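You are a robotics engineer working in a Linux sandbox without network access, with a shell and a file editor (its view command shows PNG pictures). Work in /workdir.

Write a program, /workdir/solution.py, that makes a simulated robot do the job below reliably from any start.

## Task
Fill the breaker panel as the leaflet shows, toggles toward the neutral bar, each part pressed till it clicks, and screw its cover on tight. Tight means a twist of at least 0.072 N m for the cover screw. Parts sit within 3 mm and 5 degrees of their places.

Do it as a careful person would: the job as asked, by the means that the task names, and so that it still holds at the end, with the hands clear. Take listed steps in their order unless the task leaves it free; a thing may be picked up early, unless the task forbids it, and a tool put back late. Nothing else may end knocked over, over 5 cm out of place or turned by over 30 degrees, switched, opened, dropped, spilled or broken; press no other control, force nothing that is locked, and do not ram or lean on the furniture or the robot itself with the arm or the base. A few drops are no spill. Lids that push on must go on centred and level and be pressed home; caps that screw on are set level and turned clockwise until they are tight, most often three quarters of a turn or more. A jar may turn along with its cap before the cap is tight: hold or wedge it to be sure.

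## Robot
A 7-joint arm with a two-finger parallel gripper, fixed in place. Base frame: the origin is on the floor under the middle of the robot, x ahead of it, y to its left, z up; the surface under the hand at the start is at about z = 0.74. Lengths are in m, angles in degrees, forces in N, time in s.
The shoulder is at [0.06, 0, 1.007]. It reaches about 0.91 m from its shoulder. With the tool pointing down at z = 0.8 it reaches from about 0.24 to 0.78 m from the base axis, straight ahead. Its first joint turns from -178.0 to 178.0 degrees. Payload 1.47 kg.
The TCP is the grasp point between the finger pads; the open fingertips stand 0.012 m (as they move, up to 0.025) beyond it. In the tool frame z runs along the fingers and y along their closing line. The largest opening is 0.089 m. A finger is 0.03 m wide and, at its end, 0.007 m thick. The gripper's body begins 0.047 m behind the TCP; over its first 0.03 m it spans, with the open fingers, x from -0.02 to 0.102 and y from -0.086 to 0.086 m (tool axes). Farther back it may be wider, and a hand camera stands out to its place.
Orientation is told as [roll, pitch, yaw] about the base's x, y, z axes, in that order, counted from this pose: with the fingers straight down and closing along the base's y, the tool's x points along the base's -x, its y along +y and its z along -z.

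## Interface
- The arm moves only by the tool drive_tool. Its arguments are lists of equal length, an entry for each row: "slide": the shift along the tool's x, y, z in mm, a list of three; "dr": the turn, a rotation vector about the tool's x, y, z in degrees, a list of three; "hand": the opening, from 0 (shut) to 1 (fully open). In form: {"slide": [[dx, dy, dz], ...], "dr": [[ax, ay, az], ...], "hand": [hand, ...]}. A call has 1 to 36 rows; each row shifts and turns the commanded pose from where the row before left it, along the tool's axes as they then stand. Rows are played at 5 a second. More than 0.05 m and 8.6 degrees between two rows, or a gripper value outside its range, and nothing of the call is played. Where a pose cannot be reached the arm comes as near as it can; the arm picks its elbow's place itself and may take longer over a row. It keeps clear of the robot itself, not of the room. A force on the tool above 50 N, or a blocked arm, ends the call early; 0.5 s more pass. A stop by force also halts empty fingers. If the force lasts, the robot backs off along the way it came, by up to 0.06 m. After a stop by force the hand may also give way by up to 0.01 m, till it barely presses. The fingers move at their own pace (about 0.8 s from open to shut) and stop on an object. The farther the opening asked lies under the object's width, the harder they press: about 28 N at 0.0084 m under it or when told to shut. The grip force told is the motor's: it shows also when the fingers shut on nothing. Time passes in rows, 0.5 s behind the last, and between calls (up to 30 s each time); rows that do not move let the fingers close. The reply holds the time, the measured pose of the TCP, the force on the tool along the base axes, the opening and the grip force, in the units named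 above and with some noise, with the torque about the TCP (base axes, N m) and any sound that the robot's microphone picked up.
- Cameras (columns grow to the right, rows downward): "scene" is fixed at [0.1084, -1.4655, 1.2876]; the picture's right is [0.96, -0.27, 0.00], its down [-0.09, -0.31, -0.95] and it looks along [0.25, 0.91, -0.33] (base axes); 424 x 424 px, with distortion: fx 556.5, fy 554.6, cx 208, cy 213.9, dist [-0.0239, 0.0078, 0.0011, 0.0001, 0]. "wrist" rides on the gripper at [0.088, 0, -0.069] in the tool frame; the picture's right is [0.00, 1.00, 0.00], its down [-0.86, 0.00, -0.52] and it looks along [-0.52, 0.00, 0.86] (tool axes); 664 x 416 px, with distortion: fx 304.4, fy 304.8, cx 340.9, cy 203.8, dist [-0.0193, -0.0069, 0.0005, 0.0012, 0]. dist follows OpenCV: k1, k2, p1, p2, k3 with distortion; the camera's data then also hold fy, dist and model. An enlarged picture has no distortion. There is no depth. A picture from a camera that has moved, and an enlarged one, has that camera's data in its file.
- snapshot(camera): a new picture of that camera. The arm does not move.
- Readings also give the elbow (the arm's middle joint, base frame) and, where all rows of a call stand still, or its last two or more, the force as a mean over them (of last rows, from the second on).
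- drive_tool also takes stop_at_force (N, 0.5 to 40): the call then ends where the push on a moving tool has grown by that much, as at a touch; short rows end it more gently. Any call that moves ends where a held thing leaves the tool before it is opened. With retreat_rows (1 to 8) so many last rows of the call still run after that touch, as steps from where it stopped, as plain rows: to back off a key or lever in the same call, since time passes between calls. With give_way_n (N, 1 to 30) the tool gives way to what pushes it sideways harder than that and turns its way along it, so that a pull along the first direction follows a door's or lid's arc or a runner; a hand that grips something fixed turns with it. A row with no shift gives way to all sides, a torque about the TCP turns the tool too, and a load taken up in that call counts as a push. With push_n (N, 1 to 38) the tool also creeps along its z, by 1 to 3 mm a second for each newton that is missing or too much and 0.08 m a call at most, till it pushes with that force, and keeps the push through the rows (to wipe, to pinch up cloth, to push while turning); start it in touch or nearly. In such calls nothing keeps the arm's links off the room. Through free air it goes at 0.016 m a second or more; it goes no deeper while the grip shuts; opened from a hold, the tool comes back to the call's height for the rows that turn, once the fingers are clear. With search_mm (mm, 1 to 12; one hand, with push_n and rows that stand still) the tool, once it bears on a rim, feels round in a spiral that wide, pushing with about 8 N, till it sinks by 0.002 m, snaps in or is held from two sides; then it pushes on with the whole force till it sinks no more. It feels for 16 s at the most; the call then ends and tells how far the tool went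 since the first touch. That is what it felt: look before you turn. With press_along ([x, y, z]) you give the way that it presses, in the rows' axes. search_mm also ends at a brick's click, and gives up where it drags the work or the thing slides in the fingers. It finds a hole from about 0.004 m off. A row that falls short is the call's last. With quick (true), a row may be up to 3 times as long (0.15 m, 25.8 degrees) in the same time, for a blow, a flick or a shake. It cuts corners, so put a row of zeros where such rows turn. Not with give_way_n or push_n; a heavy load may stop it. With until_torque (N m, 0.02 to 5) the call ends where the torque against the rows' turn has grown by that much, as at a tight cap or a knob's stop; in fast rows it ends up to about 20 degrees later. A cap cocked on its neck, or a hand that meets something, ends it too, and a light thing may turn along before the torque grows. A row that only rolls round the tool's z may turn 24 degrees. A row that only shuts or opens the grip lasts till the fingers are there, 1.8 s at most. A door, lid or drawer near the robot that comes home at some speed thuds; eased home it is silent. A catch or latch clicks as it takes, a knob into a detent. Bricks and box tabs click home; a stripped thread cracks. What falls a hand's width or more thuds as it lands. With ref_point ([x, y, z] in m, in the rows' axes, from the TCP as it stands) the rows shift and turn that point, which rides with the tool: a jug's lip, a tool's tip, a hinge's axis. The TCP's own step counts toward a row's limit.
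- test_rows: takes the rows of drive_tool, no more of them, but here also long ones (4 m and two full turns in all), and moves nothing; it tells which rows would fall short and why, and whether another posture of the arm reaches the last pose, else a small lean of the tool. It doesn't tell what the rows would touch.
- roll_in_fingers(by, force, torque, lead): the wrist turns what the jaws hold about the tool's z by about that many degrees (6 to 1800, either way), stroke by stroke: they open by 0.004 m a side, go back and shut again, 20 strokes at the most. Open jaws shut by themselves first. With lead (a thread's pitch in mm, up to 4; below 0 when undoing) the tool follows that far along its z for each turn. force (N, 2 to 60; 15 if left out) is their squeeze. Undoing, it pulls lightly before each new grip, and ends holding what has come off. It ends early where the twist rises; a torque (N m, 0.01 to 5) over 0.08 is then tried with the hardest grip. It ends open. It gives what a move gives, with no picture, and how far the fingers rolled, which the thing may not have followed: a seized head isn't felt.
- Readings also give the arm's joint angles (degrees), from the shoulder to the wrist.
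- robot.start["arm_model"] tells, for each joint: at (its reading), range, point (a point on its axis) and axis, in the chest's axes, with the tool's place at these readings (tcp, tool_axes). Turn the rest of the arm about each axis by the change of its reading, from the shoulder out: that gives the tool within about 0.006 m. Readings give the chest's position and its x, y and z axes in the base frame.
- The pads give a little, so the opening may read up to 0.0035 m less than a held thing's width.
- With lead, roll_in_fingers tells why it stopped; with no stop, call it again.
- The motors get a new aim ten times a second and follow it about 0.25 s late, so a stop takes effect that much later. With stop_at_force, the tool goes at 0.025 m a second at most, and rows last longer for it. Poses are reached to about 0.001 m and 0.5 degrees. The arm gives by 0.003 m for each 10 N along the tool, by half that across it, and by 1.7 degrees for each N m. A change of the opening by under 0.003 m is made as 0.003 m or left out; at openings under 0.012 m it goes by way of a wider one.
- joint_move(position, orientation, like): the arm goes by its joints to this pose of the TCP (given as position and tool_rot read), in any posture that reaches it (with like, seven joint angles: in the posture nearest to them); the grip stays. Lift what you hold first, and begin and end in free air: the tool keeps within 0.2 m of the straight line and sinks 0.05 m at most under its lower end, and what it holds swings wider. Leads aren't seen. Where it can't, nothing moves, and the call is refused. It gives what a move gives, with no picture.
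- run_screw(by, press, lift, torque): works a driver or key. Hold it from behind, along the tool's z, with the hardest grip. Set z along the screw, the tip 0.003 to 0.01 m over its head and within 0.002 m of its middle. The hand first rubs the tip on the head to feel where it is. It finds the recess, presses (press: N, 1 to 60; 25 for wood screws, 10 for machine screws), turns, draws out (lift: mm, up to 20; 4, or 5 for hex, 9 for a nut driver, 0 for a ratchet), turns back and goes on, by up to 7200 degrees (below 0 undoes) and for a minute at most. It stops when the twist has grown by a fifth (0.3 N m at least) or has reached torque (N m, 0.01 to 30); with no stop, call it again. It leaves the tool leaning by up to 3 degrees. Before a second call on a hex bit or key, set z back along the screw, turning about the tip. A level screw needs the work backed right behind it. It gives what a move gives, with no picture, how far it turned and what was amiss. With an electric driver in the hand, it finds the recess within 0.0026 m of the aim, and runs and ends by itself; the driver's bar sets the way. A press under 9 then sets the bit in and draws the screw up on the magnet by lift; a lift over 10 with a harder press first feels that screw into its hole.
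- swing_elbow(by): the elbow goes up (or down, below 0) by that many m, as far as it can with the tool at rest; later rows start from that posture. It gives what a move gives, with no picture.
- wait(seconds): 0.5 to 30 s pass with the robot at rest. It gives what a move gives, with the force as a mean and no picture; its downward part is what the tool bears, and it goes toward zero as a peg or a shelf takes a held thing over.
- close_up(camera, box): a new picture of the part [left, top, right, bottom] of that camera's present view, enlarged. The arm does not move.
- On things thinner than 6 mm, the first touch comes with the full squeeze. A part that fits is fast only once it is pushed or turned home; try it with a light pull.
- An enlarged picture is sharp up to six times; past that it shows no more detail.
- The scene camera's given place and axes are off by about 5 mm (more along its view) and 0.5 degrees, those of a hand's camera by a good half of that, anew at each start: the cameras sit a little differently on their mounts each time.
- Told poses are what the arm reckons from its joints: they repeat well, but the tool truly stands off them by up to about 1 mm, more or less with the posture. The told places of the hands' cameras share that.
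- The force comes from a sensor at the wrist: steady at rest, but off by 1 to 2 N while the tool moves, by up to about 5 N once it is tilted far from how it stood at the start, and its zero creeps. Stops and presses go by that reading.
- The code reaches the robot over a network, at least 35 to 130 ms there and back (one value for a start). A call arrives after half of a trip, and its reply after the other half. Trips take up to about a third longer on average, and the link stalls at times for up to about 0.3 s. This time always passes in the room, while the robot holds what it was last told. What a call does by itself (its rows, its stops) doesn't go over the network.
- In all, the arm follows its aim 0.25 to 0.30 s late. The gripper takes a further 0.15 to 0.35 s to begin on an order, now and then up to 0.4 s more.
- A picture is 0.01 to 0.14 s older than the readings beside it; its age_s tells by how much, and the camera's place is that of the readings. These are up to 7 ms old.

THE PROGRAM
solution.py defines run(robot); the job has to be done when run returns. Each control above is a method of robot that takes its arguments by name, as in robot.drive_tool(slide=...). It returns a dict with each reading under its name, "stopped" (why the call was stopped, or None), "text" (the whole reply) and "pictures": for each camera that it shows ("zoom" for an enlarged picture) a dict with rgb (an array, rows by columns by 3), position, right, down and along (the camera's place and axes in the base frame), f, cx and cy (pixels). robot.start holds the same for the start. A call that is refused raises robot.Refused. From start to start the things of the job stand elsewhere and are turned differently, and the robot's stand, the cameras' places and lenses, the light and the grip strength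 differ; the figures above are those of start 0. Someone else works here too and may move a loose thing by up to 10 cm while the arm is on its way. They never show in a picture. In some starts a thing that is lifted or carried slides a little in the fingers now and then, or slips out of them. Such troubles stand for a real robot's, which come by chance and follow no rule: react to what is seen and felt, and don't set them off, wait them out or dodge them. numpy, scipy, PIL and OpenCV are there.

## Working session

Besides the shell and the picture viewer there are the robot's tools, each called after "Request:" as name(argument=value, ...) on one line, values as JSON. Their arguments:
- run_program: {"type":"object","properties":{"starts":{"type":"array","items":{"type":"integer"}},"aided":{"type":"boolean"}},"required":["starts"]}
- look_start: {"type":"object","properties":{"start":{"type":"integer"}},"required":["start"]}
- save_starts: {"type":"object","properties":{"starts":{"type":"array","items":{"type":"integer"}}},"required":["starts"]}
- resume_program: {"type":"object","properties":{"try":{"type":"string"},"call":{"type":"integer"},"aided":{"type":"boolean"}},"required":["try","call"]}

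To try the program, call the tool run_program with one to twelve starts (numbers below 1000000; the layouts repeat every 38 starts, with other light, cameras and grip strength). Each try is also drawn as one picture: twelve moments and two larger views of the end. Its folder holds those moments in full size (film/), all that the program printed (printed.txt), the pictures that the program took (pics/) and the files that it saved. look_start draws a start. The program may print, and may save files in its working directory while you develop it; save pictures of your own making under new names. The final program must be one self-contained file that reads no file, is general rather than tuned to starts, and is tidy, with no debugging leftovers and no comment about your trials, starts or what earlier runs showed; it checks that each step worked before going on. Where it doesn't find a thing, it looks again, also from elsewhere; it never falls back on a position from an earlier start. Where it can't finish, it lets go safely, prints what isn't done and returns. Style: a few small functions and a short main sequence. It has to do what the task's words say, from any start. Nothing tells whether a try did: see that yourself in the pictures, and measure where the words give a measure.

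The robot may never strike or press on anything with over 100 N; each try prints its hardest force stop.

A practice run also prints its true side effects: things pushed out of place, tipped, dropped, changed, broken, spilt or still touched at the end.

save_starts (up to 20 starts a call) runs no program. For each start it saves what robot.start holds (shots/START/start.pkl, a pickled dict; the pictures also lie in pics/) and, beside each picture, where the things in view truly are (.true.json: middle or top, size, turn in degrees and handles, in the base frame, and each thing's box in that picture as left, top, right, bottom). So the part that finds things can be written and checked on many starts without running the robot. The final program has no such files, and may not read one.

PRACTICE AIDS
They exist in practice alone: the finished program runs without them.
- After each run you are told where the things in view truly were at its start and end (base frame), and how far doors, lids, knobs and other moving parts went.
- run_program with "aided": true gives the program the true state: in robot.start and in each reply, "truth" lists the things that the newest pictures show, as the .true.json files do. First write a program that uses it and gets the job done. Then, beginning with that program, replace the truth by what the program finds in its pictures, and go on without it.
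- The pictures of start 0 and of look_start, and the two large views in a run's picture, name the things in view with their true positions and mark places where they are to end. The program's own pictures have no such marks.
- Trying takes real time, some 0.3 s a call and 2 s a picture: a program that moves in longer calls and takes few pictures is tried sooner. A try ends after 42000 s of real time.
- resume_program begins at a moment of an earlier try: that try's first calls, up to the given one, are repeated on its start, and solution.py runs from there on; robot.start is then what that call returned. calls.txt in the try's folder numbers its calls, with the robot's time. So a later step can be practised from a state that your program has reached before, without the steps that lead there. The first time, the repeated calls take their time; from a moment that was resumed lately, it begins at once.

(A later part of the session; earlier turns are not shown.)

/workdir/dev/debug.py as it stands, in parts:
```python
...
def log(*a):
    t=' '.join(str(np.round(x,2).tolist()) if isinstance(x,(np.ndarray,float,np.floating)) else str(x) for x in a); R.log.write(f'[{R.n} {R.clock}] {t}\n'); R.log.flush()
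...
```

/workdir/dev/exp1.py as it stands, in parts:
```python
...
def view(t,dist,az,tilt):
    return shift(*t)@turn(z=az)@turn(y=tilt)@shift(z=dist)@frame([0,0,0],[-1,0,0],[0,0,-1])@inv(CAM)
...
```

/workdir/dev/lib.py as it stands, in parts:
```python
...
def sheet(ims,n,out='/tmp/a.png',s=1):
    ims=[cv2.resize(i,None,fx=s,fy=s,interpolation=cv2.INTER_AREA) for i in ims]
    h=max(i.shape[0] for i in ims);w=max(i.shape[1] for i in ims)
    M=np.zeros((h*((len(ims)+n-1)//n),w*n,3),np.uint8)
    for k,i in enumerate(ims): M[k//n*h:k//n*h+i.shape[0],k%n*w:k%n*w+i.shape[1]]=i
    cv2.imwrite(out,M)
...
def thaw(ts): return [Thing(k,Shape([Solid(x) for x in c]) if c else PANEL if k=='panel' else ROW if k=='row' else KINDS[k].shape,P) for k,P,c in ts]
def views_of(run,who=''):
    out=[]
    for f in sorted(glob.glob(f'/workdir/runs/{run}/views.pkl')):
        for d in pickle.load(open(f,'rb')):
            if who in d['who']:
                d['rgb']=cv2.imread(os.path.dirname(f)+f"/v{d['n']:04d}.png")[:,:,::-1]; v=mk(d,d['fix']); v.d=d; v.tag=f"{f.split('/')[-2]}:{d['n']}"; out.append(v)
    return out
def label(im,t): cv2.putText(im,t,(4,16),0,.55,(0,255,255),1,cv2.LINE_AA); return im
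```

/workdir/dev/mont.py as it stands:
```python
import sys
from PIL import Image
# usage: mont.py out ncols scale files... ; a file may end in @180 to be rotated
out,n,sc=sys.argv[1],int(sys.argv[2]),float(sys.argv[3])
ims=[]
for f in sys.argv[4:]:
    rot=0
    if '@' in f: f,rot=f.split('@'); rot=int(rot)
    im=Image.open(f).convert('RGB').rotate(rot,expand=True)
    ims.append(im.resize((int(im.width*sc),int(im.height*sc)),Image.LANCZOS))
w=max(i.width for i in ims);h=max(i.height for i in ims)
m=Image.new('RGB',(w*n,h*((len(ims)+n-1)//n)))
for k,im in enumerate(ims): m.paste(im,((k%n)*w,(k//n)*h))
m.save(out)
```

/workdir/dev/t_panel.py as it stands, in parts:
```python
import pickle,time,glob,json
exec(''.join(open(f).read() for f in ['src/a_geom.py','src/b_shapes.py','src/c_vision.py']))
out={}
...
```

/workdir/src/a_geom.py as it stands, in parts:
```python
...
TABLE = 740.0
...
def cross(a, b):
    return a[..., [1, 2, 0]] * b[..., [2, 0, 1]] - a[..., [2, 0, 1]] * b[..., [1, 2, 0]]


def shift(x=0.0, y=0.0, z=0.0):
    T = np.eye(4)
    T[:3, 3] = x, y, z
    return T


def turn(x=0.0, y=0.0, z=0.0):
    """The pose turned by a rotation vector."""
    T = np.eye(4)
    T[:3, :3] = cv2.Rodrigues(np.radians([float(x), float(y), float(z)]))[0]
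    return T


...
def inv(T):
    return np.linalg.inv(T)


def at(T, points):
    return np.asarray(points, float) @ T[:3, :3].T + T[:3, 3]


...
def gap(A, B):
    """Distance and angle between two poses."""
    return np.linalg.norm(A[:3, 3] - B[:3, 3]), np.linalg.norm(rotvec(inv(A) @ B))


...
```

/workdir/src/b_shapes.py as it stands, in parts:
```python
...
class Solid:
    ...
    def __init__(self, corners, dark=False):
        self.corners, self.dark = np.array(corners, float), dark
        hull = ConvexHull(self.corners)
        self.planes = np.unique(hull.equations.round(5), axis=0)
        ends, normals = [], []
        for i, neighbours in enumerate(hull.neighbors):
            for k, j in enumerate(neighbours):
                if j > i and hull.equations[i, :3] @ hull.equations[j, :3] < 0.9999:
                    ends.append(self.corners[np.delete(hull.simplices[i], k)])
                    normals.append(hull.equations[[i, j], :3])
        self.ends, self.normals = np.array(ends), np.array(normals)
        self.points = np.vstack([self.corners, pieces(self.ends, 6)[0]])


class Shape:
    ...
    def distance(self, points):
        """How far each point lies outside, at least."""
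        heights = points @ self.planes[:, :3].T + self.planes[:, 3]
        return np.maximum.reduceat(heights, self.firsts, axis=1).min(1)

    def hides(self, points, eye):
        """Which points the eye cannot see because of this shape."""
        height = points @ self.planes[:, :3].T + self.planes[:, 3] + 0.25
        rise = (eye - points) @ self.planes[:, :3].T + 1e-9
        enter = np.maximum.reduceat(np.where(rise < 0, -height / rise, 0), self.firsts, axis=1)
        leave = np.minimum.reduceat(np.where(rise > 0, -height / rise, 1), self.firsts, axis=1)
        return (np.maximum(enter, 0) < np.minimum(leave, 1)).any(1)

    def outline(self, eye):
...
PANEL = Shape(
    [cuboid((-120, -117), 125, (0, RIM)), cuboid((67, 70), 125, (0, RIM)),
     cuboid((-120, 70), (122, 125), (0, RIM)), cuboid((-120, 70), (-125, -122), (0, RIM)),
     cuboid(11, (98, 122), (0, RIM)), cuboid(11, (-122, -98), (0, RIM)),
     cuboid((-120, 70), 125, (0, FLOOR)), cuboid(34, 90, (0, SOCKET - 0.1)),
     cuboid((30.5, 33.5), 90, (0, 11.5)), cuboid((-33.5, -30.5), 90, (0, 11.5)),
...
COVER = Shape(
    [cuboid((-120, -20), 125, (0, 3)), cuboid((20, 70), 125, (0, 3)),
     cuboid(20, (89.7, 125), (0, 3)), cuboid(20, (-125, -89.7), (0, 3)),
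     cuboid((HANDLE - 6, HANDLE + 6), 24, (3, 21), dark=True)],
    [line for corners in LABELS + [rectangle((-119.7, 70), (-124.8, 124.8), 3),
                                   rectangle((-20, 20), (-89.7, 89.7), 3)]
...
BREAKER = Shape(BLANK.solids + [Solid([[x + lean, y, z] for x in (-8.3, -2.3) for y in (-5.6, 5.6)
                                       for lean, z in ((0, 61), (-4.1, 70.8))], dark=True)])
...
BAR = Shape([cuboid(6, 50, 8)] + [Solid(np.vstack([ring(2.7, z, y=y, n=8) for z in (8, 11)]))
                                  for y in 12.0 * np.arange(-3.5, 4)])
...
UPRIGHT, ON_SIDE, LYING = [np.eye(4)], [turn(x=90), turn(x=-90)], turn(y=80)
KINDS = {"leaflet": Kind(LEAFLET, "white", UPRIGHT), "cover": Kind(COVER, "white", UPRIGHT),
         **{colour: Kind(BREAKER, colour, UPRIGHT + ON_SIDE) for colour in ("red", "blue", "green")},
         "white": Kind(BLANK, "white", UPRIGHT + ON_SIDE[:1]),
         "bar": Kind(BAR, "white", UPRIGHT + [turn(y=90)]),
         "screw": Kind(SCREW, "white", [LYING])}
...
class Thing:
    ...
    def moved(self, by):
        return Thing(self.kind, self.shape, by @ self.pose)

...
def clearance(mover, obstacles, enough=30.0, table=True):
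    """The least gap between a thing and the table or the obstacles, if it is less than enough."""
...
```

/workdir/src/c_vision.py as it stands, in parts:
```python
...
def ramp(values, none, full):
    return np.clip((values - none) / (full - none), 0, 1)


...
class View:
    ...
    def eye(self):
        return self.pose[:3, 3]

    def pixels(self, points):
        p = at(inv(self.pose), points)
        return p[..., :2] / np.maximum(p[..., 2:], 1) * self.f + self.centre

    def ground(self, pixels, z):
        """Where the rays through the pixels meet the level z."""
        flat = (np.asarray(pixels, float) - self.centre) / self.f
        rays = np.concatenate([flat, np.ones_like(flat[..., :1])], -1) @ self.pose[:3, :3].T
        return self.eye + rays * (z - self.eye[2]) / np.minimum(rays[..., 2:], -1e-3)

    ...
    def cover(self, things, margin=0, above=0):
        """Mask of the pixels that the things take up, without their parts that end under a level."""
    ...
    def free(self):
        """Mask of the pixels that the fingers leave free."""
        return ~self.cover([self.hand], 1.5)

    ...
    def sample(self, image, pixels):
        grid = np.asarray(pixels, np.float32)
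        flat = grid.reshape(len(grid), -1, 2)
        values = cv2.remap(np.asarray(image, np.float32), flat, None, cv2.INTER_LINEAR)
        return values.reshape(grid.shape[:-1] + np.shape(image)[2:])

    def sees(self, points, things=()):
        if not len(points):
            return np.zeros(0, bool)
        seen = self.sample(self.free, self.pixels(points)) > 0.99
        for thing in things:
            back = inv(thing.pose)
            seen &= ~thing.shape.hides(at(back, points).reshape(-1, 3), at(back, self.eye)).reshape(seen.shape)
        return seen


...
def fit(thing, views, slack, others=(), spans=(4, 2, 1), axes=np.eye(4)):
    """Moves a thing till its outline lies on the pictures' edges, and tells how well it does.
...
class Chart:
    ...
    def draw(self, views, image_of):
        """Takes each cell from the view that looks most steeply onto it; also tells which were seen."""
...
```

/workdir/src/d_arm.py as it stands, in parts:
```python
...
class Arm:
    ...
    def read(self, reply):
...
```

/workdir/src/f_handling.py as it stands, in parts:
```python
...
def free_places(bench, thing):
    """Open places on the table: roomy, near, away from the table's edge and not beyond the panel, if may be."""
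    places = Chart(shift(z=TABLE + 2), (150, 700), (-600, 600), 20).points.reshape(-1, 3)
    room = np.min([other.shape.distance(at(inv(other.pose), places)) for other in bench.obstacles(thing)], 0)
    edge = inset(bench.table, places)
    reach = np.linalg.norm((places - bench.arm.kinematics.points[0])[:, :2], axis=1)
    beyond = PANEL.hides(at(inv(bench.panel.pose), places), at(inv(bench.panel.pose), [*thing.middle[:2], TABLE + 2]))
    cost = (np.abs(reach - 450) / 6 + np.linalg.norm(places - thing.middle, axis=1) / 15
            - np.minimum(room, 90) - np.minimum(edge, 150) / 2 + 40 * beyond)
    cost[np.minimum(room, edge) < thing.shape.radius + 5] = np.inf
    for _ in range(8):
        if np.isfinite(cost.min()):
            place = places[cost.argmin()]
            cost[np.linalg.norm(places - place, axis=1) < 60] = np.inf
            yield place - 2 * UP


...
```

```bash
cd /workdir
cat > dev/t_chg.py <<'E'
exec(open('/workdir/dev/lib.py').read())
def ratio(view,old):
    px=np.dstack(np.meshgrid(*map(np.arange,view.size)))
    was=old.sample(old.smooth,old.pixels(view.ground(px,TABLE+15)))
    return np.log(view.smooth+25)-np.log(was+25)
ims=[]
for s,k,vs in ((3,1,(0,3)),(7,1,(1,5)),(11,1,(2,3)),(10,1,(0,4)),(6,1,(0,3)),(16,1,(1,3))):
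    V=views_of(f'033_start{s}','panel_views')
    for v in V: v.fix=V[-1].fix
    for i in vs:
        v=V[6*k+i]; r=ratio(v,V[i]); print(s,i,np.round(gap(v.told,V[i].told),1),np.median(r,axis=(0,1)).round(2))
        ims+=[label(v.rgb.astype(np.uint8)[:,:,::-1].copy(),v.tag),np.clip(128+r*200,0,255).astype(np.uint8)[:,:,::-1]]
sheet(ims,4,s=.62)
E
python3 dev/t_chg.py
```

```text
3 0 [2.7 1.2] [-0.05 -0.05 -0.04]
3 3 [2.7 0.8] [-0.01 -0.01 -0.01]
7 1 [7.2 1. ] [-0. -0. -0.]
7 5 [6. 1.] [0.01 0.01 0.01]
11 2 [3.6 0.3] [0.01 0.01 0.01]
11 3 [3.  0.2] [0.02 0.02 0.02]
10 0 [2.8 0.2] [0.1 0.1 0.1]
10 4 [3.2 0.2] [0.06 0.06 0.06]
6 0 [3.7 0.6] [-0.01 -0.01 -0.01]
6 3 [4.3 0.3] [-0.03 -0.03 -0.03]
16 1 [2.4 1. ] [-0.03 -0.03 -0.03]
16 3 [5. 1.] [0.08 0.08 0.07]
```

View /tmp/a.png

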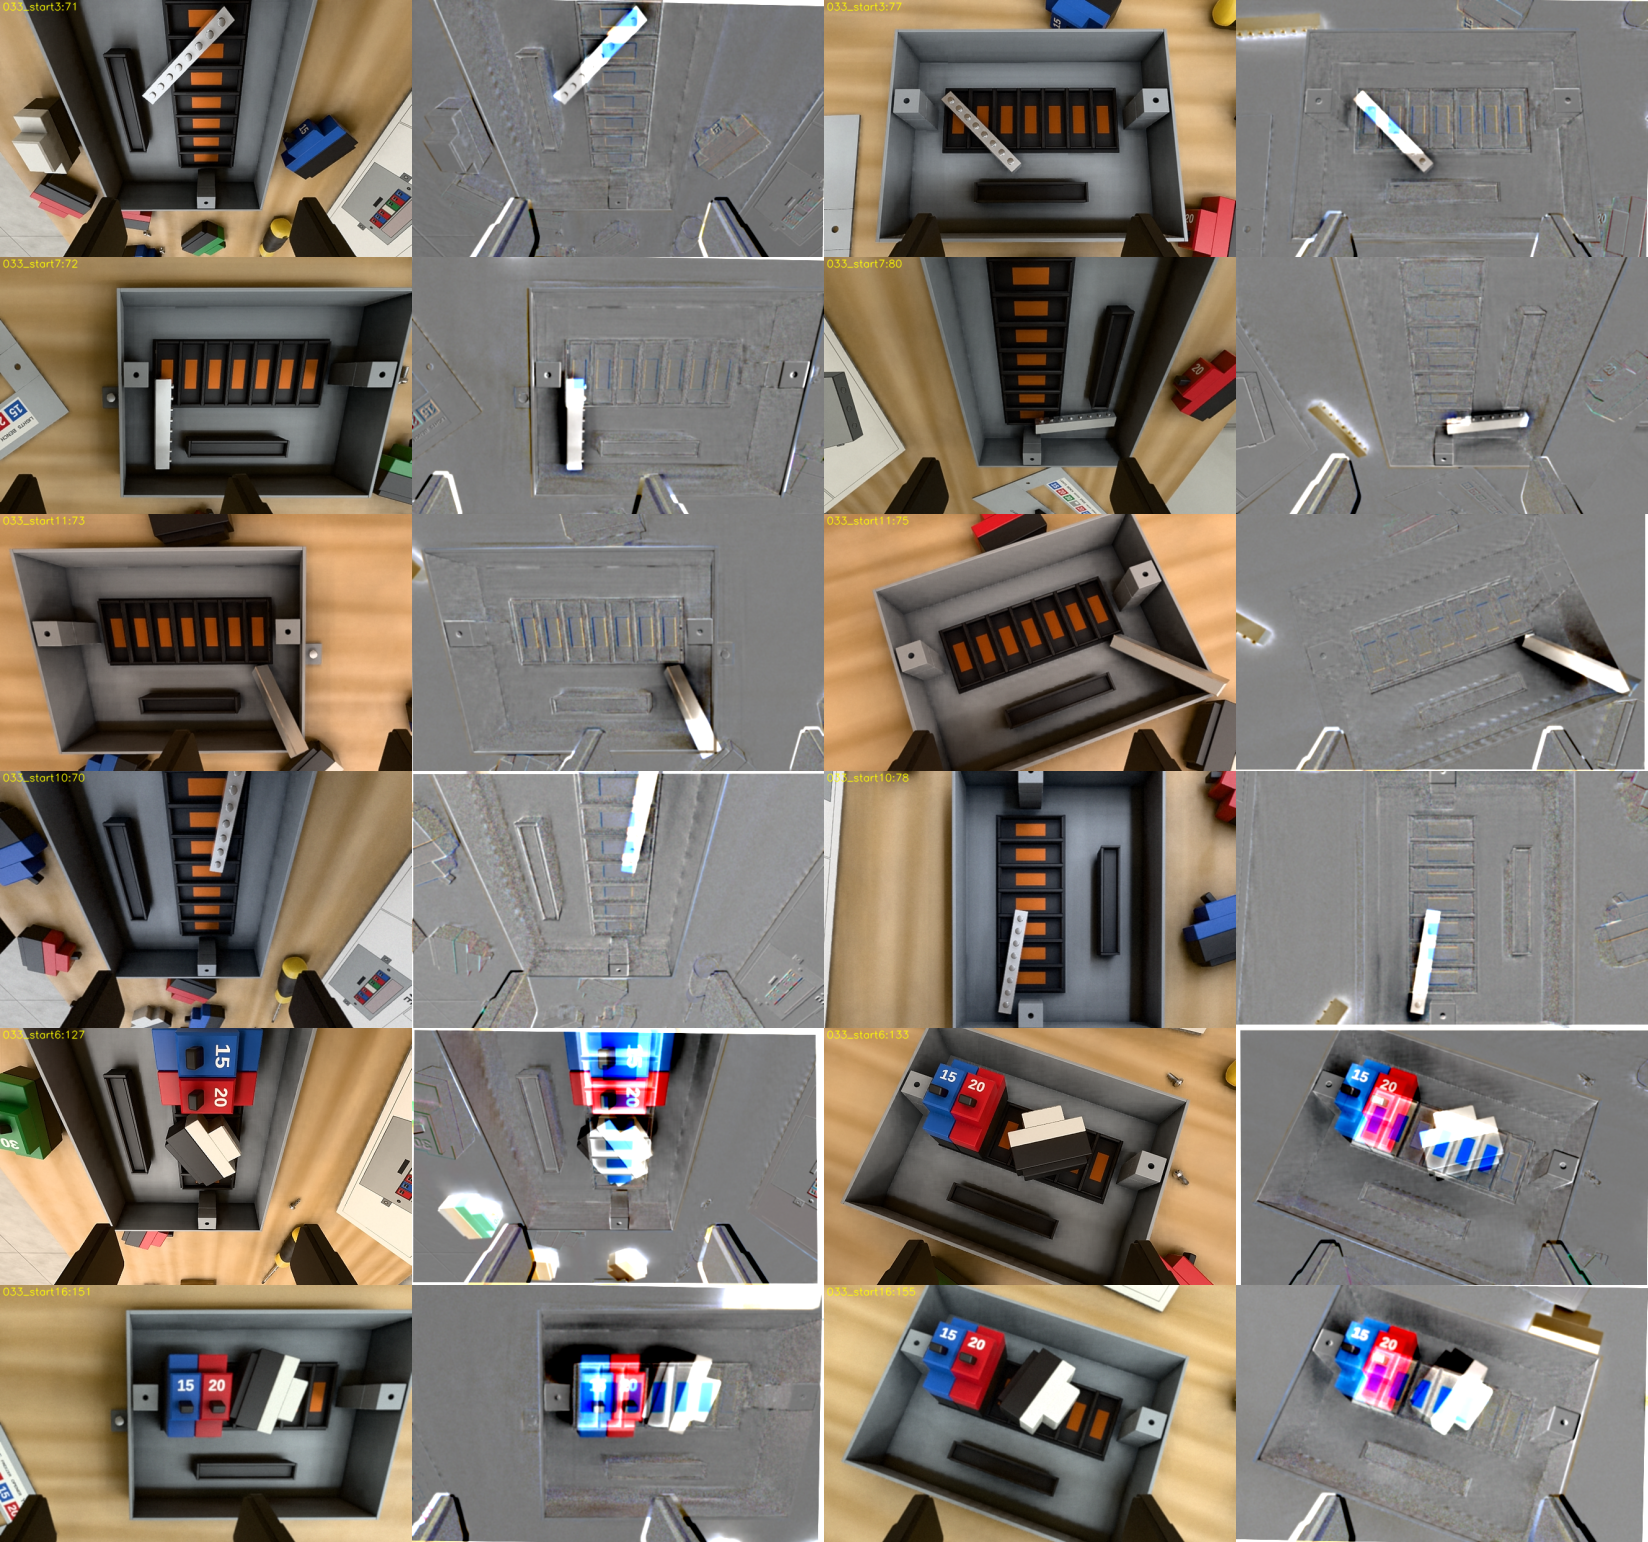

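```bash
cd /workdir; python3 - <<'E'
s=open('src/b_shapes.py').read()
s=s.replace('''    def hides(self, points, eye):
        """Which points the eye cannot see because of this shape."""
''','''    def screen(self, points, eye):
        """At what share of its way to the eye each point gets past this shape; 0 if that is not in the way."""
''').replace('''        return (np.maximum(enter, 0) < np.minimum(leave, 1)).any(1)
''','''        return np.where(np.maximum(enter, 0) < np.minimum(leave, 1), leave, 0).max(1)

    @functools.cached_property
    def skin(self):
        """Places spread evenly over the surface, from the middle; their normals, and which of them are dark."""
        rng = np.random.default_rng(0)
        faces = np.vstack([s.faces for s in self.solids])
        normals = np.vstack([s.outward for s in self.solids])
        dark = np.concatenate([[s.dark] * len(s.faces) for s in self.solids])
        areas = np.linalg.norm(np.cross(faces[:, 1] - faces[:, 0], faces[:, 2] - faces[:, 0]), axis=1).cumsum()
        face = np.searchsorted(areas, np.linspace(0, areas[-1], 400))
        places = np.einsum("pc,pck->pk", rng.dirichlet([1, 1, 1], len(face)), faces[face])
        bare = self.distance(places + normals[face]) > 0.2
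        return places[bare] - self.middle, normals[face][bare], dark[face][bare].astype(int)
''').replace('''        self.planes = np.unique(hull.equations.round(5), axis=0)
''','''        self.planes = np.unique(hull.equations.round(5), axis=0)
        self.faces, self.outward = self.corners[hull.simplices], hull.equations[:, :3]
''')
open('src/b_shapes.py','w').write(s)
s=open('src/c_vision.py').read()
s=s.replace("seen &= ~thing.shape.hides(at(back, points).reshape(-1, 3), at(back, self.eye)).reshape(seen.shape)","seen &= thing.shape.screen(at(back, points).reshape(-1, 3), at(back, self.eye)).reshape(seen.shape) == 0")
open('src/c_vision.py','w').write(s)
s=open('src/f_handling.py').read()
s=s.replace("beyond = PANEL.hides(at(inv(bench.panel.pose), places), at(inv(bench.panel.pose), [*thing.middle[:2], TABLE + 2]))","""back = inv(bench.panel.pose)
    beyond = PANEL.screen(at(back, places), at(back, [*thing.middle[:2], TABLE + 2])) > 0""")
open('src/f_handling.py','w').write(s)
E
cat > src/cc_stray.py <<'E'


# ---------------------------------------------------------------- things that fell

class Evidence:
    """For every other pixel of a view: how high the known things stand, and what speaks for a light or a dark part."""

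    def __init__(self, view, earlier, colour, known):
        self.view, pixels = view, np.mgrid[:view.size[1]:2, :view.size[0]:2][::-1].transpose(1, 2, 0)
        self.ground = view.ground(pixels, TABLE)
        self.relief = np.full(pixels.shape[:2], TABLE)
        for thing in known:
            mask, back = view.cover([thing])[::2, ::2], inv(thing.pose)
            if mask.any():
                share = thing.shape.screen(at(back, self.ground[mask]), at(back, view.eye))
                self.relief[mask] = np.maximum(self.relief[mask], TABLE + share * (view.eye[2] - TABLE))
        was = np.median(view.smooth, axis=(0, 1))
        if earlier:
            was = earlier.sample(earlier.smooth, earlier.pixels(view.ground(pixels, TABLE + 15)))
        rise = np.log((view.smooth[::2, ::2] + 25) / (was + 25))
        tones = {name: tone[::2, ::2] for name, tone in view.tones.items()}
        pale = ramp(rise[..., 2], 0.12, 0.3) * (tones["white"] + tones["wood"]) * (was.min(-1) > 0)
        light = pale if colour == "white" else tones[colour]
        dark = tones["dark"] * ramp(np.abs(rise).max(2), 0.15, 0.4)
        self.free = view.free[::2, ::2] & ~view.cover([t for t in known if t.shape is not PANEL], 1)[::2, ::2]
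        self.signs = np.stack([light - 0.7 * (1 - light), 0.6 * dark - 0.7 * (1 - tones["dark"])])
        self.signs = np.minimum(self.signs, self.free) * view.free[::2, ::2]

    def guesses(self, count, near, reach, rng):
        """Places near a spot that lie on the rays through pixels of the light part."""
        ground, relief = (values[self.signs[0] > 0.5] for values in (self.ground, self.relief))
        if not len(ground):
            return ground
        some = rng.integers(len(ground), size=count)
        share = (relief[some] - TABLE + rng.uniform(0, 80, count)) / (self.view.eye[2] - TABLE)
        places = ground[some] + share[:, None] * (self.view.eye - ground[some])
        return places[np.linalg.norm((places - near)[:, :2], axis=1) < reach]

    def support(self, points, normals, dark):
        """How far the view speaks for each of many surfaces."""
        cells = (self.view.pixels(points) / 2 + 0.5).astype(int)
        inside = np.clip(cells, 0, np.array(self.relief.shape[::-1]) - 1)
        column, row = inside[..., 0], inside[..., 1]
        rays = self.view.eye - points
        facing = np.maximum(np.einsum("tpk,tpk->tp", normals, rays), 0) / np.linalg.norm(rays, axis=2)
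        shown = (cells == inside).all(2) & (points[..., 2] > self.relief[row, column] - 2)
        return (self.signs[dark, row, column] * facing * shown).mean(1)


def likeliest_poses(evidences, shape, middles, rng):
    """Tries many ways for a shape to lie round the middles, and betters the best of them; gives poses and their support."""
    places, normals, dark = shape.skin

    def support(middles, turns):
        axes = turns.as_matrix().transpose(0, 2, 1)
        points = places @ axes + middles[:, None]
        return 4 * np.mean([e.support(points, normals @ axes, dark) for e in evidences], axis=0)

    turns = Rotation.random(len(middles), rng)
    if shape is COVER:
        turns = Rotation.from_euler("zxy", rng.uniform(-1, 1, (len(middles), 3)) * [180, 25, 25], degrees=True)
    scores = support(middles, turns)
    for count, spread in zip(np.geomspace(300, 8, 24).astype(int), np.geomspace(0.25, 0.025, 24)):
        best = np.argsort(-scores)[:count].repeat(900 // count)
        noise = rng.normal(0, spread, (len(best), 6)) * (np.arange(len(best)) % (900 // count) > 0)[:, None]
        middles, turns = middles[best] + 0.6 * shape.radius * noise[:, :3], Rotation.from_rotvec(noise[:, 3:]) * turns[best]
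        scores = support(middles, turns)
        fittest = scores.reshape(count, -1).argmax(1) + np.arange(count) * (900 // count)
        middles, turns, scores = middles[fittest], turns[fittest], scores[fittest]
    return [(shift(*middle) @ turn(*rotation) @ shift(*-shape.middle), score)
            for middle, rotation, score in zip(middles, turns.as_rotvec(degrees=True), scores)]


def fallen(views, earlier, kind, known, near, reach):
    """A thing of a kind within reach of a spot, however it lies; or None. The earlier views show the place without it."""
    shape, colour, _ = KINDS[kind]
    rng, evidences = np.random.default_rng(0), [Evidence(v, old, colour, known) for v, old in zip(views, earlier)]
    middles = np.vstack([evidence.guesses(6000 // len(views), near, reach, rng) for evidence in evidences])
    best, most = None, 0.0
    for pose, support in likeliest_poses(evidences, shape, middles, rng) if len(middles) > 300 else []:
        thing = Thing(kind, shape, pose)
        quality = fit(thing, views, (5, 5, 5, 8, 8, 8), known, spans=np.array([6, 3, 1.5, 1]) * (1 + (shape is COVER)))
        thing.note = support, quality
        if support + 2 * quality > most:
            best, most = thing, support + 2 * quality
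    return best
E
cat > dev/t_stray.py <<'E'
exec(open('/workdir/dev/lib.py').read())
ims=[]
for s in map(int,sys.argv[1].split(',')):
    V=views_of(f'033_start{s}','panel_views')
    for v in V: v.fix=V[-1].fix
    kinds=[l.split()[3] for l in open(f'runs/033_start{s}/log.txt') if ' DROP ' in l]
    found=[]
    for k,kind in enumerate(kinds,1):
        vs=V[6*k:6*k+6]
        if len(vs)<6: break
        known=[t for t in thaw(vs[0].d['things'])[1:] if t.kind not in('screw','leaflet')]; t0=time.time()
        t=fallen(vs,V[:6],kind,known+found,at(known[0].pose,[-25,0,0]),200)
        print(s,kind,t and (t.middle.round(),np.round(t.note,2),round(clearance(t,known+found),1)),round(time.time()-t0,1),flush=True)
        if t: found.append(t)
        ims.append(label(draw(vs[3],[t] if t else []),vs[3].tag))
sheet(ims,5,s=.55,out=sys.argv[2] if len(sys.argv)>2 else '/tmp/a.png')
E
export OMP_NUM_THREADS=1; python3 dev/t_stray.py 3,7,6 /tmp/a1.png > /tmp/o1 2>&1 & python3 dev/t_stray.py 10,11,16 /tmp/a2.png > /tmp/o2 2>&1; wait; cat /tmp/o1 /tmp/o2; python3 dev/mont.py /tmp/a.png 1 1 /tmp/a1.png /tmp/a2.png
```

```text
3 bar (array([315., 485., 763.]), array([0.58, 0.82]), np.float64(1.1)) 12.8
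3 green (array([415., 443., 765.]), array([0.77, 0.83]), np.float64(1.0)) 7.2
3 white (array([273., 330., 731.]), array([0.33, 0.08]), np.float64(-43.1)) 6.6
3 blue (array([345., 399., 786.]), array([0.51, 0.78]), np.float64(0.8)) 6.9
3 cover (array([244., 371., 792.]), array([0.28, 1.  ]), np.float64(-0.3)) 10.2
7 bar (array([305., 446., 759.]), array([0.73, 0.44]), np.float64(-1.9)) 10.0
7 green (array([349., 499., 793.]), array([0.55, 0.75]), np.float64(-4.4)) 9.0
7 white (array([430., 401., 765.]), array([0.79, 0.81]), np.float64(1.1)) 7.8
7 blue (array([377., 422., 779.]), array([0.38, 0.44]), np.float64(-9.2)) 6.7
7 cover (array([254., 408., 805.]), array([0.41, 0.98]), np.float64(0.2)) 9.8
6 white (array([ 534., -147.,  765.]), array([0.7 , 0.84]), np.float64(1.3)) 6.8
6 red (array([565., -66., 743.]), array([0.11, 0.34]), np.float64(-34.8)) 6.3
6 cover (array([452., -86., 826.]), array([0.54, 0.97]), np.float64(1.0)) 9.8
10 bar (array([502.,  80., 759.]), array([0.69, 0.91]), np.float64(-1.1)) 9.8
10 green (array([492.,  19., 773.]), array([0.69, 0.86]), np.float64(-2.1)) 6.6
10 white (array([457.,  81., 765.]), array([0.74, 0.83]), np.float64(1.0)) 6.5
10 blue (array([524.,  82., 798.]), array([0.4 , 0.35]), np.float64(-1.3)) 7.2
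10 cover (array([353., 117., 789.]), array([0.37, 0.97]), np.float64(-0.8)) 12.2
11 bar (array([434., -92., 788.]), array([0.35, 0.65]), np.float64(-1.5)) 8.4
11 green (array([519.,  96., 788.]), array([0.48, 0.8 ]), np.float64(1.3)) 6.7
11 white (array([540., -42., 765.]), array([0.71, 0.8 ]), np.float64(0.6)) 6.3
11 blue (array([461.,  93., 772.]), array([0.66, 0.78]), np.float64(-8.5)) 7.0
11 cover (array([508.,  31., 824.]), array([0.84, 0.96]), np.float64(0.2)) 12.4
16 white (array([444., 387., 765.]), array([0.76, 0.79]), np.float64(1.0)) 6.8
16 red (array([419., 362., 776.]), array([0.49, 0.64]), np.float64(-7.1)) 6.4
16 cover (array([386., 385., 812.]), array([0.92, 0.99]), np.float64(-0.3)) 10.0
```

View /tmp/a.png

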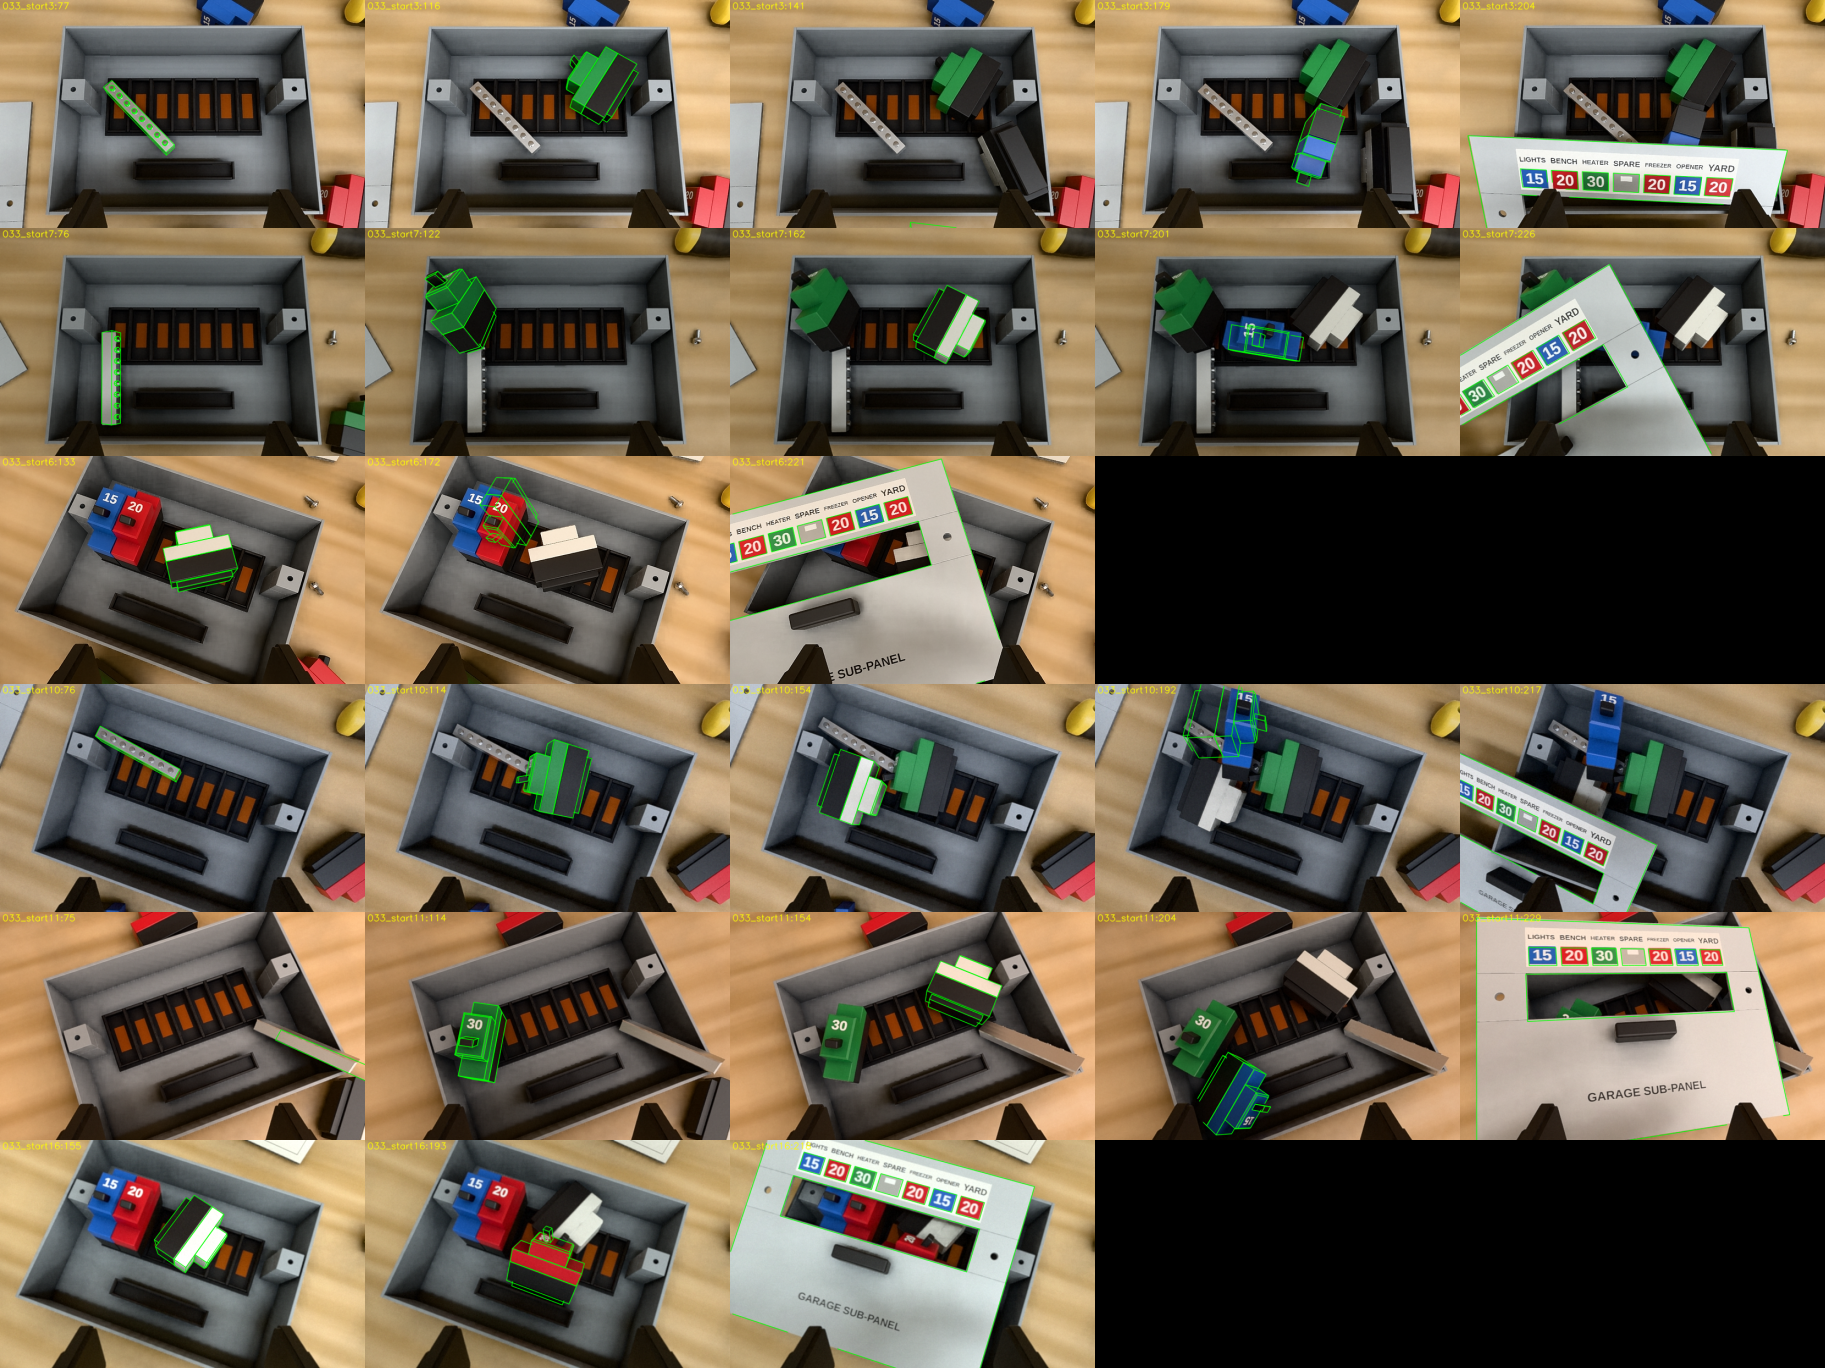

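```bash
cd /workdir; python3 - <<'E'
s=open('src/cc_stray.py').read()
a=s.index('def fallen(')
s=s[:a]+'''def fallen(views, earlier, kind, known, near, reach):
    """A thing of a kind within reach of a spot, however it lies; or None. The earlier views show the place without it."""
    shape, colour, _ = KINDS[kind]
    rng, evidences = np.random.default_rng(0), [Evidence(v, old, colour, known) for v, old in zip(views, earlier)]
    best, most, spans = None, 1.3, np.array([6, 3, 1.5, 1]) * (1 + (shape is COVER))
    for _ in range(5):
        middles = np.vstack([evidence.guesses(6000 // len(views), near, reach, rng) for evidence in evidences])
        if len(middles) < 100:
            break
        for pose, support in likeliest_poses(evidences, shape, middles, rng):
            for twin in TWINS.get(shape, UPRIGHT):
                thing = Thing(kind, shape, pose @ twin)
                quality = fit(thing, views, (5, 5, 5, 8, 8, 8), known, spans)
                thing.note = support, quality, _
                if support + 2 * quality > most and clearance(thing, known) > -10:
                    best, most = thing, support + 2 * quality
        if most > 2.05:
            break
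    return best
'''
s=s.replace("np.geomspace(300, 8, 24)","np.geomspace(300, 4, 24)")
s=s.replace("class Evidence:","TWINS = {BREAKER: [np.eye(4), turn(z=180)], BAR: [turn(y=roll) for roll in (0, 90, 180, 270)]}\n\n\nclass Evidence:")
open('src/cc_stray.py','w').write(s)
E
sed -i 's/\[-25,0,0\]),200)/[-25,0,0]),260 if kind=="cover" else 150)/; s/round(clearance(t,known+found),1)/float(round(clearance(t,known+found),1))/; s/t.middle.round(),np.round(t.note,2)/t.middle.round().tolist(),np.round(t.note,2).tolist()/' dev/t_stray.py
export OMP_NUM_THREADS=1; python3 dev/t_stray.py 3,7,6 /tmp/a1.png > /tmp/o1 2>&1 & python3 dev/t_stray.py 10,11,16,0 /tmp/a2.png > /tmp/o2 2>&1; wait; cat /tmp/o1 /tmp/o2; python3 dev/mont.py /tmp/a.png 1 1 /tmp/a1.png /tmp/a2.png
```

```text
3 bar ([316.0, 484.0, 759.0], [0.58, 0.84, 0.0], -1.5) 11.6
3 green ([415.0, 443.0, 765.0], [0.79, 0.83, 0.0], 1.0) 7.2
3 white None 26.6
3 blue ([345.0, 399.0, 786.0], [0.51, 0.79, 0.0], 0.8) 7.2
3 cover ([244.0, 371.0, 792.0], [0.31, 1.0, 0.0], -0.4) 9.3
7 bar ([305.0, 447.0, 756.0], [0.73, 0.77, 0.0], -0.6) 12.0
7 green ([349.0, 499.0, 793.0], [0.56, 0.75, 0.0], -2.4) 6.4
7 white ([430.0, 401.0, 765.0], [0.79, 0.82, 0.0], 1.1) 6.5
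7 blue None 38.1
7 cover ([254.0, 408.0, 805.0], [0.44, 0.98, 0.0], 0.2) 8.7
6 white ([534.0, -147.0, 765.0], [0.69, 0.85, 0.0], 1.2) 5.6
6 red None 26.2
6 cover ([452.0, -86.0, 826.0], [0.54, 0.97, 0.0], 1.0) 8.6
10 bar ([502.0, 80.0, 759.0], [0.71, 0.91, 0.0], -1.1) 12.9
10 green ([492.0, 19.0, 773.0], [0.69, 0.85, 0.0], -2.1) 7.7
10 white ([457.0, 81.0, 765.0], [0.75, 0.83, 0.0], 1.0) 6.2
10 blue None 35.6
10 cover ([349.0, 105.0, 784.0], [0.37, 0.62, 0.0], -1.4) 44.2
11 bar ([431.0, -94.0, 793.0], [0.35, 0.69, 0.0], -1.3) 49.9
11 green ([519.0, 96.0, 788.0], [0.48, 0.8, 0.0], 1.3) 8.8
11 white ([540.0, -42.0, 765.0], [0.71, 0.8, 0.0], 0.6) 5.5
11 blue ([461.0, 93.0, 772.0], [0.66, 0.78, 0.0], -8.4) 6.4
11 cover ([508.0, 31.0, 824.0], [0.84, 0.96, 0.0], 0.2) 8.9
16 white ([444.0, 387.0, 765.0], [0.76, 0.79, 0.0], 1.0) 5.6
16 red ([419.0, 362.0, 776.0], [0.48, 0.72, 3.0], -7.1) 32.5
16 cover ([386.0, 385.0, 812.0], [0.92, 0.99, 0.0], -0.3) 8.7
0 white ([486.0, -98.0, 791.0], [0.47, 0.78, 2.0], 0.9) 23.7
```

```bash
cd /workdir; cat > dev/x.py <<'E'
exec(open('/workdir/dev/lib.py').read())
ims=[]
for s,k,c,vs in ((7,4,'blue',(0,1,5)),(10,4,'blue',(0,2,4)),(3,3,'white',(0,2,5))):
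    V=views_of(f'033_start{s}','panel_views')
    for v in V: v.fix=V[-1].fix
    known=[t for t in thaw(V[6*k].d['things'])[1:] if t.kind not in('screw','leaflet')]
    for i in vs:
        v=V[6*k+i]; e=Evidence(v,V[i],c,known)
        ims+=[cv2.resize(v.rgb.astype(np.uint8)[:,:,::-1],(332,208),interpolation=cv2.INTER_AREA)]+[cv2.cvtColor(np.clip(128+127*x,0,255).astype(np.uint8),cv2.COLOR_GRAY2BGR) for x in e.signs]
sheet(ims,6,s=.9)
E
python3 dev/x.py
```

```text
(no output)
```

View /tmp/a.png

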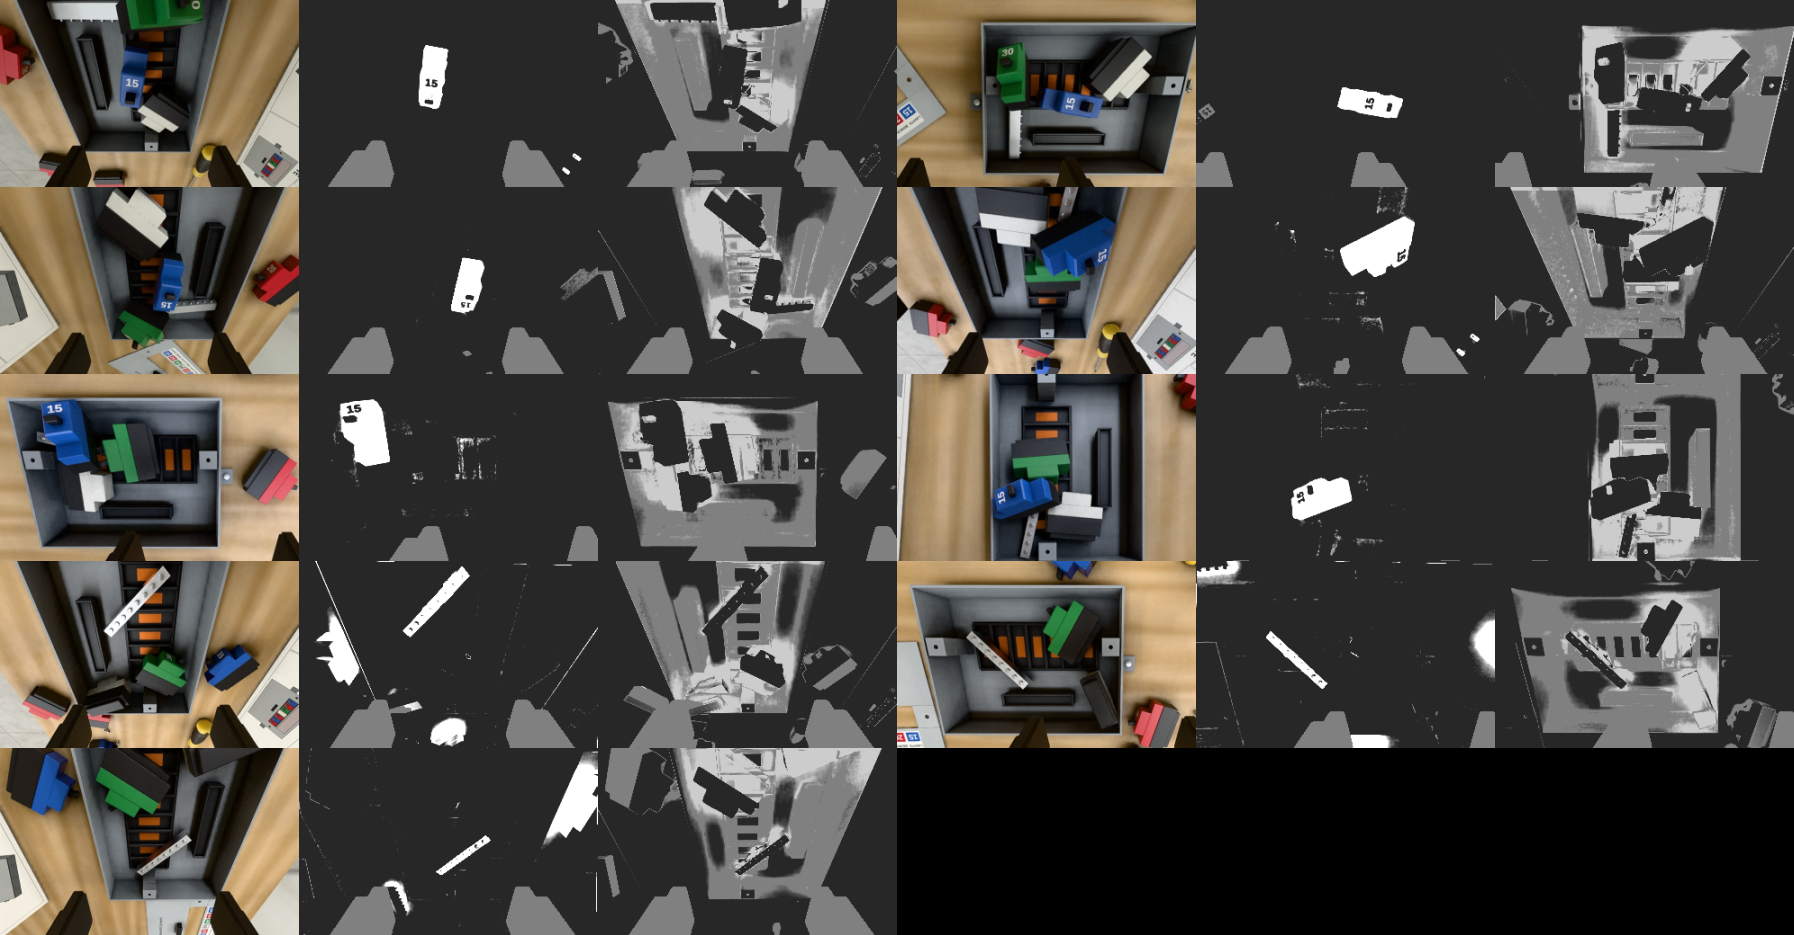

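```bash
cd /workdir; sed -i 's/0.6 \* dark - 0.7/0.2 * dark - 0.7/; s/if most > 2.05:/if most > 1.9:/; s/None, 1.3, np.array/None, 1.35, np.array/' src/cc_stray.py
export OMP_NUM_THREADS=1; python3 dev/t_stray.py 3,7,6 /tmp/a1.png > /tmp/o1 2>&1 & python3 dev/t_stray.py 10,11,16,0 /tmp/a2.png > /tmp/o2 2>&1; wait; cat /tmp/o1 /tmp/o2; python3 dev/mont.py /tmp/a.png 1 1 /tmp/a1.png /tmp/a2.png
```

```text
3 bar ([316.0, 484.0, 759.0], [0.58, 0.84, 0.0], -1.5) 10.4
3 green ([415.0, 443.0, 765.0], [0.6, 0.83, 0.0], 1.0) 6.7
3 white None 25.4
3 blue ([345.0, 399.0, 786.0], [0.37, 0.79, 0.0], 0.8) 6.5
3 cover ([244.0, 371.0, 792.0], [0.3, 1.0, 0.0], -0.4) 9.3
7 bar ([305.0, 447.0, 756.0], [0.73, 0.77, 0.0], -0.6) 10.0
7 green ([349.0, 499.0, 793.0], [0.47, 0.75, 0.0], -2.4) 6.5
7 white ([430.0, 401.0, 765.0], [0.59, 0.81, 0.0], 1.1) 5.8
7 blue None 35.0
7 cover ([254.0, 408.0, 805.0], [0.43, 0.98, 0.0], 0.2) 9.2
6 white ([534.0, -147.0, 765.0], [0.53, 0.85, 0.0], 1.3) 6.1
6 red None 31.5
6 cover ([452.0, -86.0, 826.0], [0.54, 0.97, 0.0], 1.0) 9.3
10 bar ([502.0, 80.0, 759.0], [0.71, 0.91, 0.0], -1.1) 10.3
10 green ([492.0, 19.0, 773.0], [0.53, 0.85, 0.0], -2.1) 6.5
10 white ([457.0, 81.0, 765.0], [0.56, 0.83, 0.0], 1.0) 5.7
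10 blue ([515.0, 66.0, 804.0], [0.35, 0.81, 0.0], -1.3) 6.6
10 cover ([352.0, 116.0, 788.0], [0.36, 0.89, 4.0], -2.1) 43.5
11 bar ([431.0, -94.0, 793.0], [0.35, 0.69, 0.0], -1.3) 51.3
11 green ([519.0, 96.0, 788.0], [0.44, 0.81, 0.0], 1.3) 9.1
11 white ([540.0, -42.0, 765.0], [0.51, 0.8, 0.0], 0.6) 5.7
11 blue ([461.0, 93.0, 772.0], [0.54, 0.78, 0.0], -8.5) 6.7
11 cover ([508.0, 31.0, 824.0], [0.83, 0.96, 0.0], 0.2) 9.3
16 white ([444.0, 387.0, 765.0], [0.59, 0.8, 0.0], 1.0) 6.1
16 red None 33.5
16 cover ([386.0, 385.0, 812.0], [0.96, 0.99, 0.0], -0.3) 9.7
0 white ([486.0, -98.0, 791.0], [0.42, 0.78, 0.0], 0.9) 5.8
```

```bash
cd /workdir; cat > dev/x.py <<'E'
exec(open('/workdir/dev/lib.py').read())
ims=[]
for s,k,c in ((7,4,'blue'),(16,2,'red')):
    V=views_of(f'033_start{s}','panel_views')
    for v in V: v.fix=V[-1].fix
    known=[t for t in thaw(V[6*k].d['things'])[1:] if t.kind not in('screw','leaflet')]; vs=V[6*k:6*k+6]
    E=[Evidence(v,o,c,known) for v,o in zip(vs,V)]; rng=np.random.default_rng(1)
    m=np.vstack([e.guesses(1000,at(known[0].pose,[-25,0,0]),150,rng) for e in E]); print(len(m))
    for j,(pose,sup) in enumerate(likeliest_poses(E,BREAKER,m,rng)):
        t=Thing(c,BREAKER,pose); a=t.moved(np.eye(4)); q=fit(t,vs,(5,5,5,8,8,8),known,(6,3,1.5,1)); print(s,round(sup,2),a.middle.round(),a.pose[2,:3].round(2),round(q,2),t.middle.round(),t.pose[2,:3].round(2))
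        if j==0: ims+=[draw(vs[i],[a]) for i in (0,1,3,5)]
sheet(ims,4,s=.7)
E
python3 dev/x.py
```

```text
5943
7 0.39 [375. 425. 782.] [-0.15  0.17  0.97] 0.74 [374. 423. 788.] [ 0. -0.  1.]
7 0.39 [374. 425. 780.] [-0.14  0.16  0.98] 0.73 [374. 423. 788.] [ 0. -0.  1.]
7 0.39 [375. 424. 786.] [ 0.06 -0.19  0.98] 0.77 [374. 423. 788.] [-0.  0.  1.]
7 0.39 [374. 425. 780.] [-0.2   0.22  0.95] 0.55 [374. 424. 784.] [-0.16  0.03  0.99]
5909
16 0.6 [416. 360. 773.] [-0.03  0.86  0.51] 0.73 [419. 362. 776.] [-0.    0.72  0.69]
16 0.59 [416. 361. 771.] [0.   0.83 0.55] 0.77 [419. 362. 775.] [-0.    0.7   0.71]
16 0.59 [415. 362. 775.] [-0.04  0.87  0.49] 0.72 [419. 362. 776.] [-0.    0.73  0.69]
16 0.59 [416. 363. 775.] [-0.06  0.89  0.46] 0.55 [418. 361. 776.] [-0.01  0.82  0.58]
```

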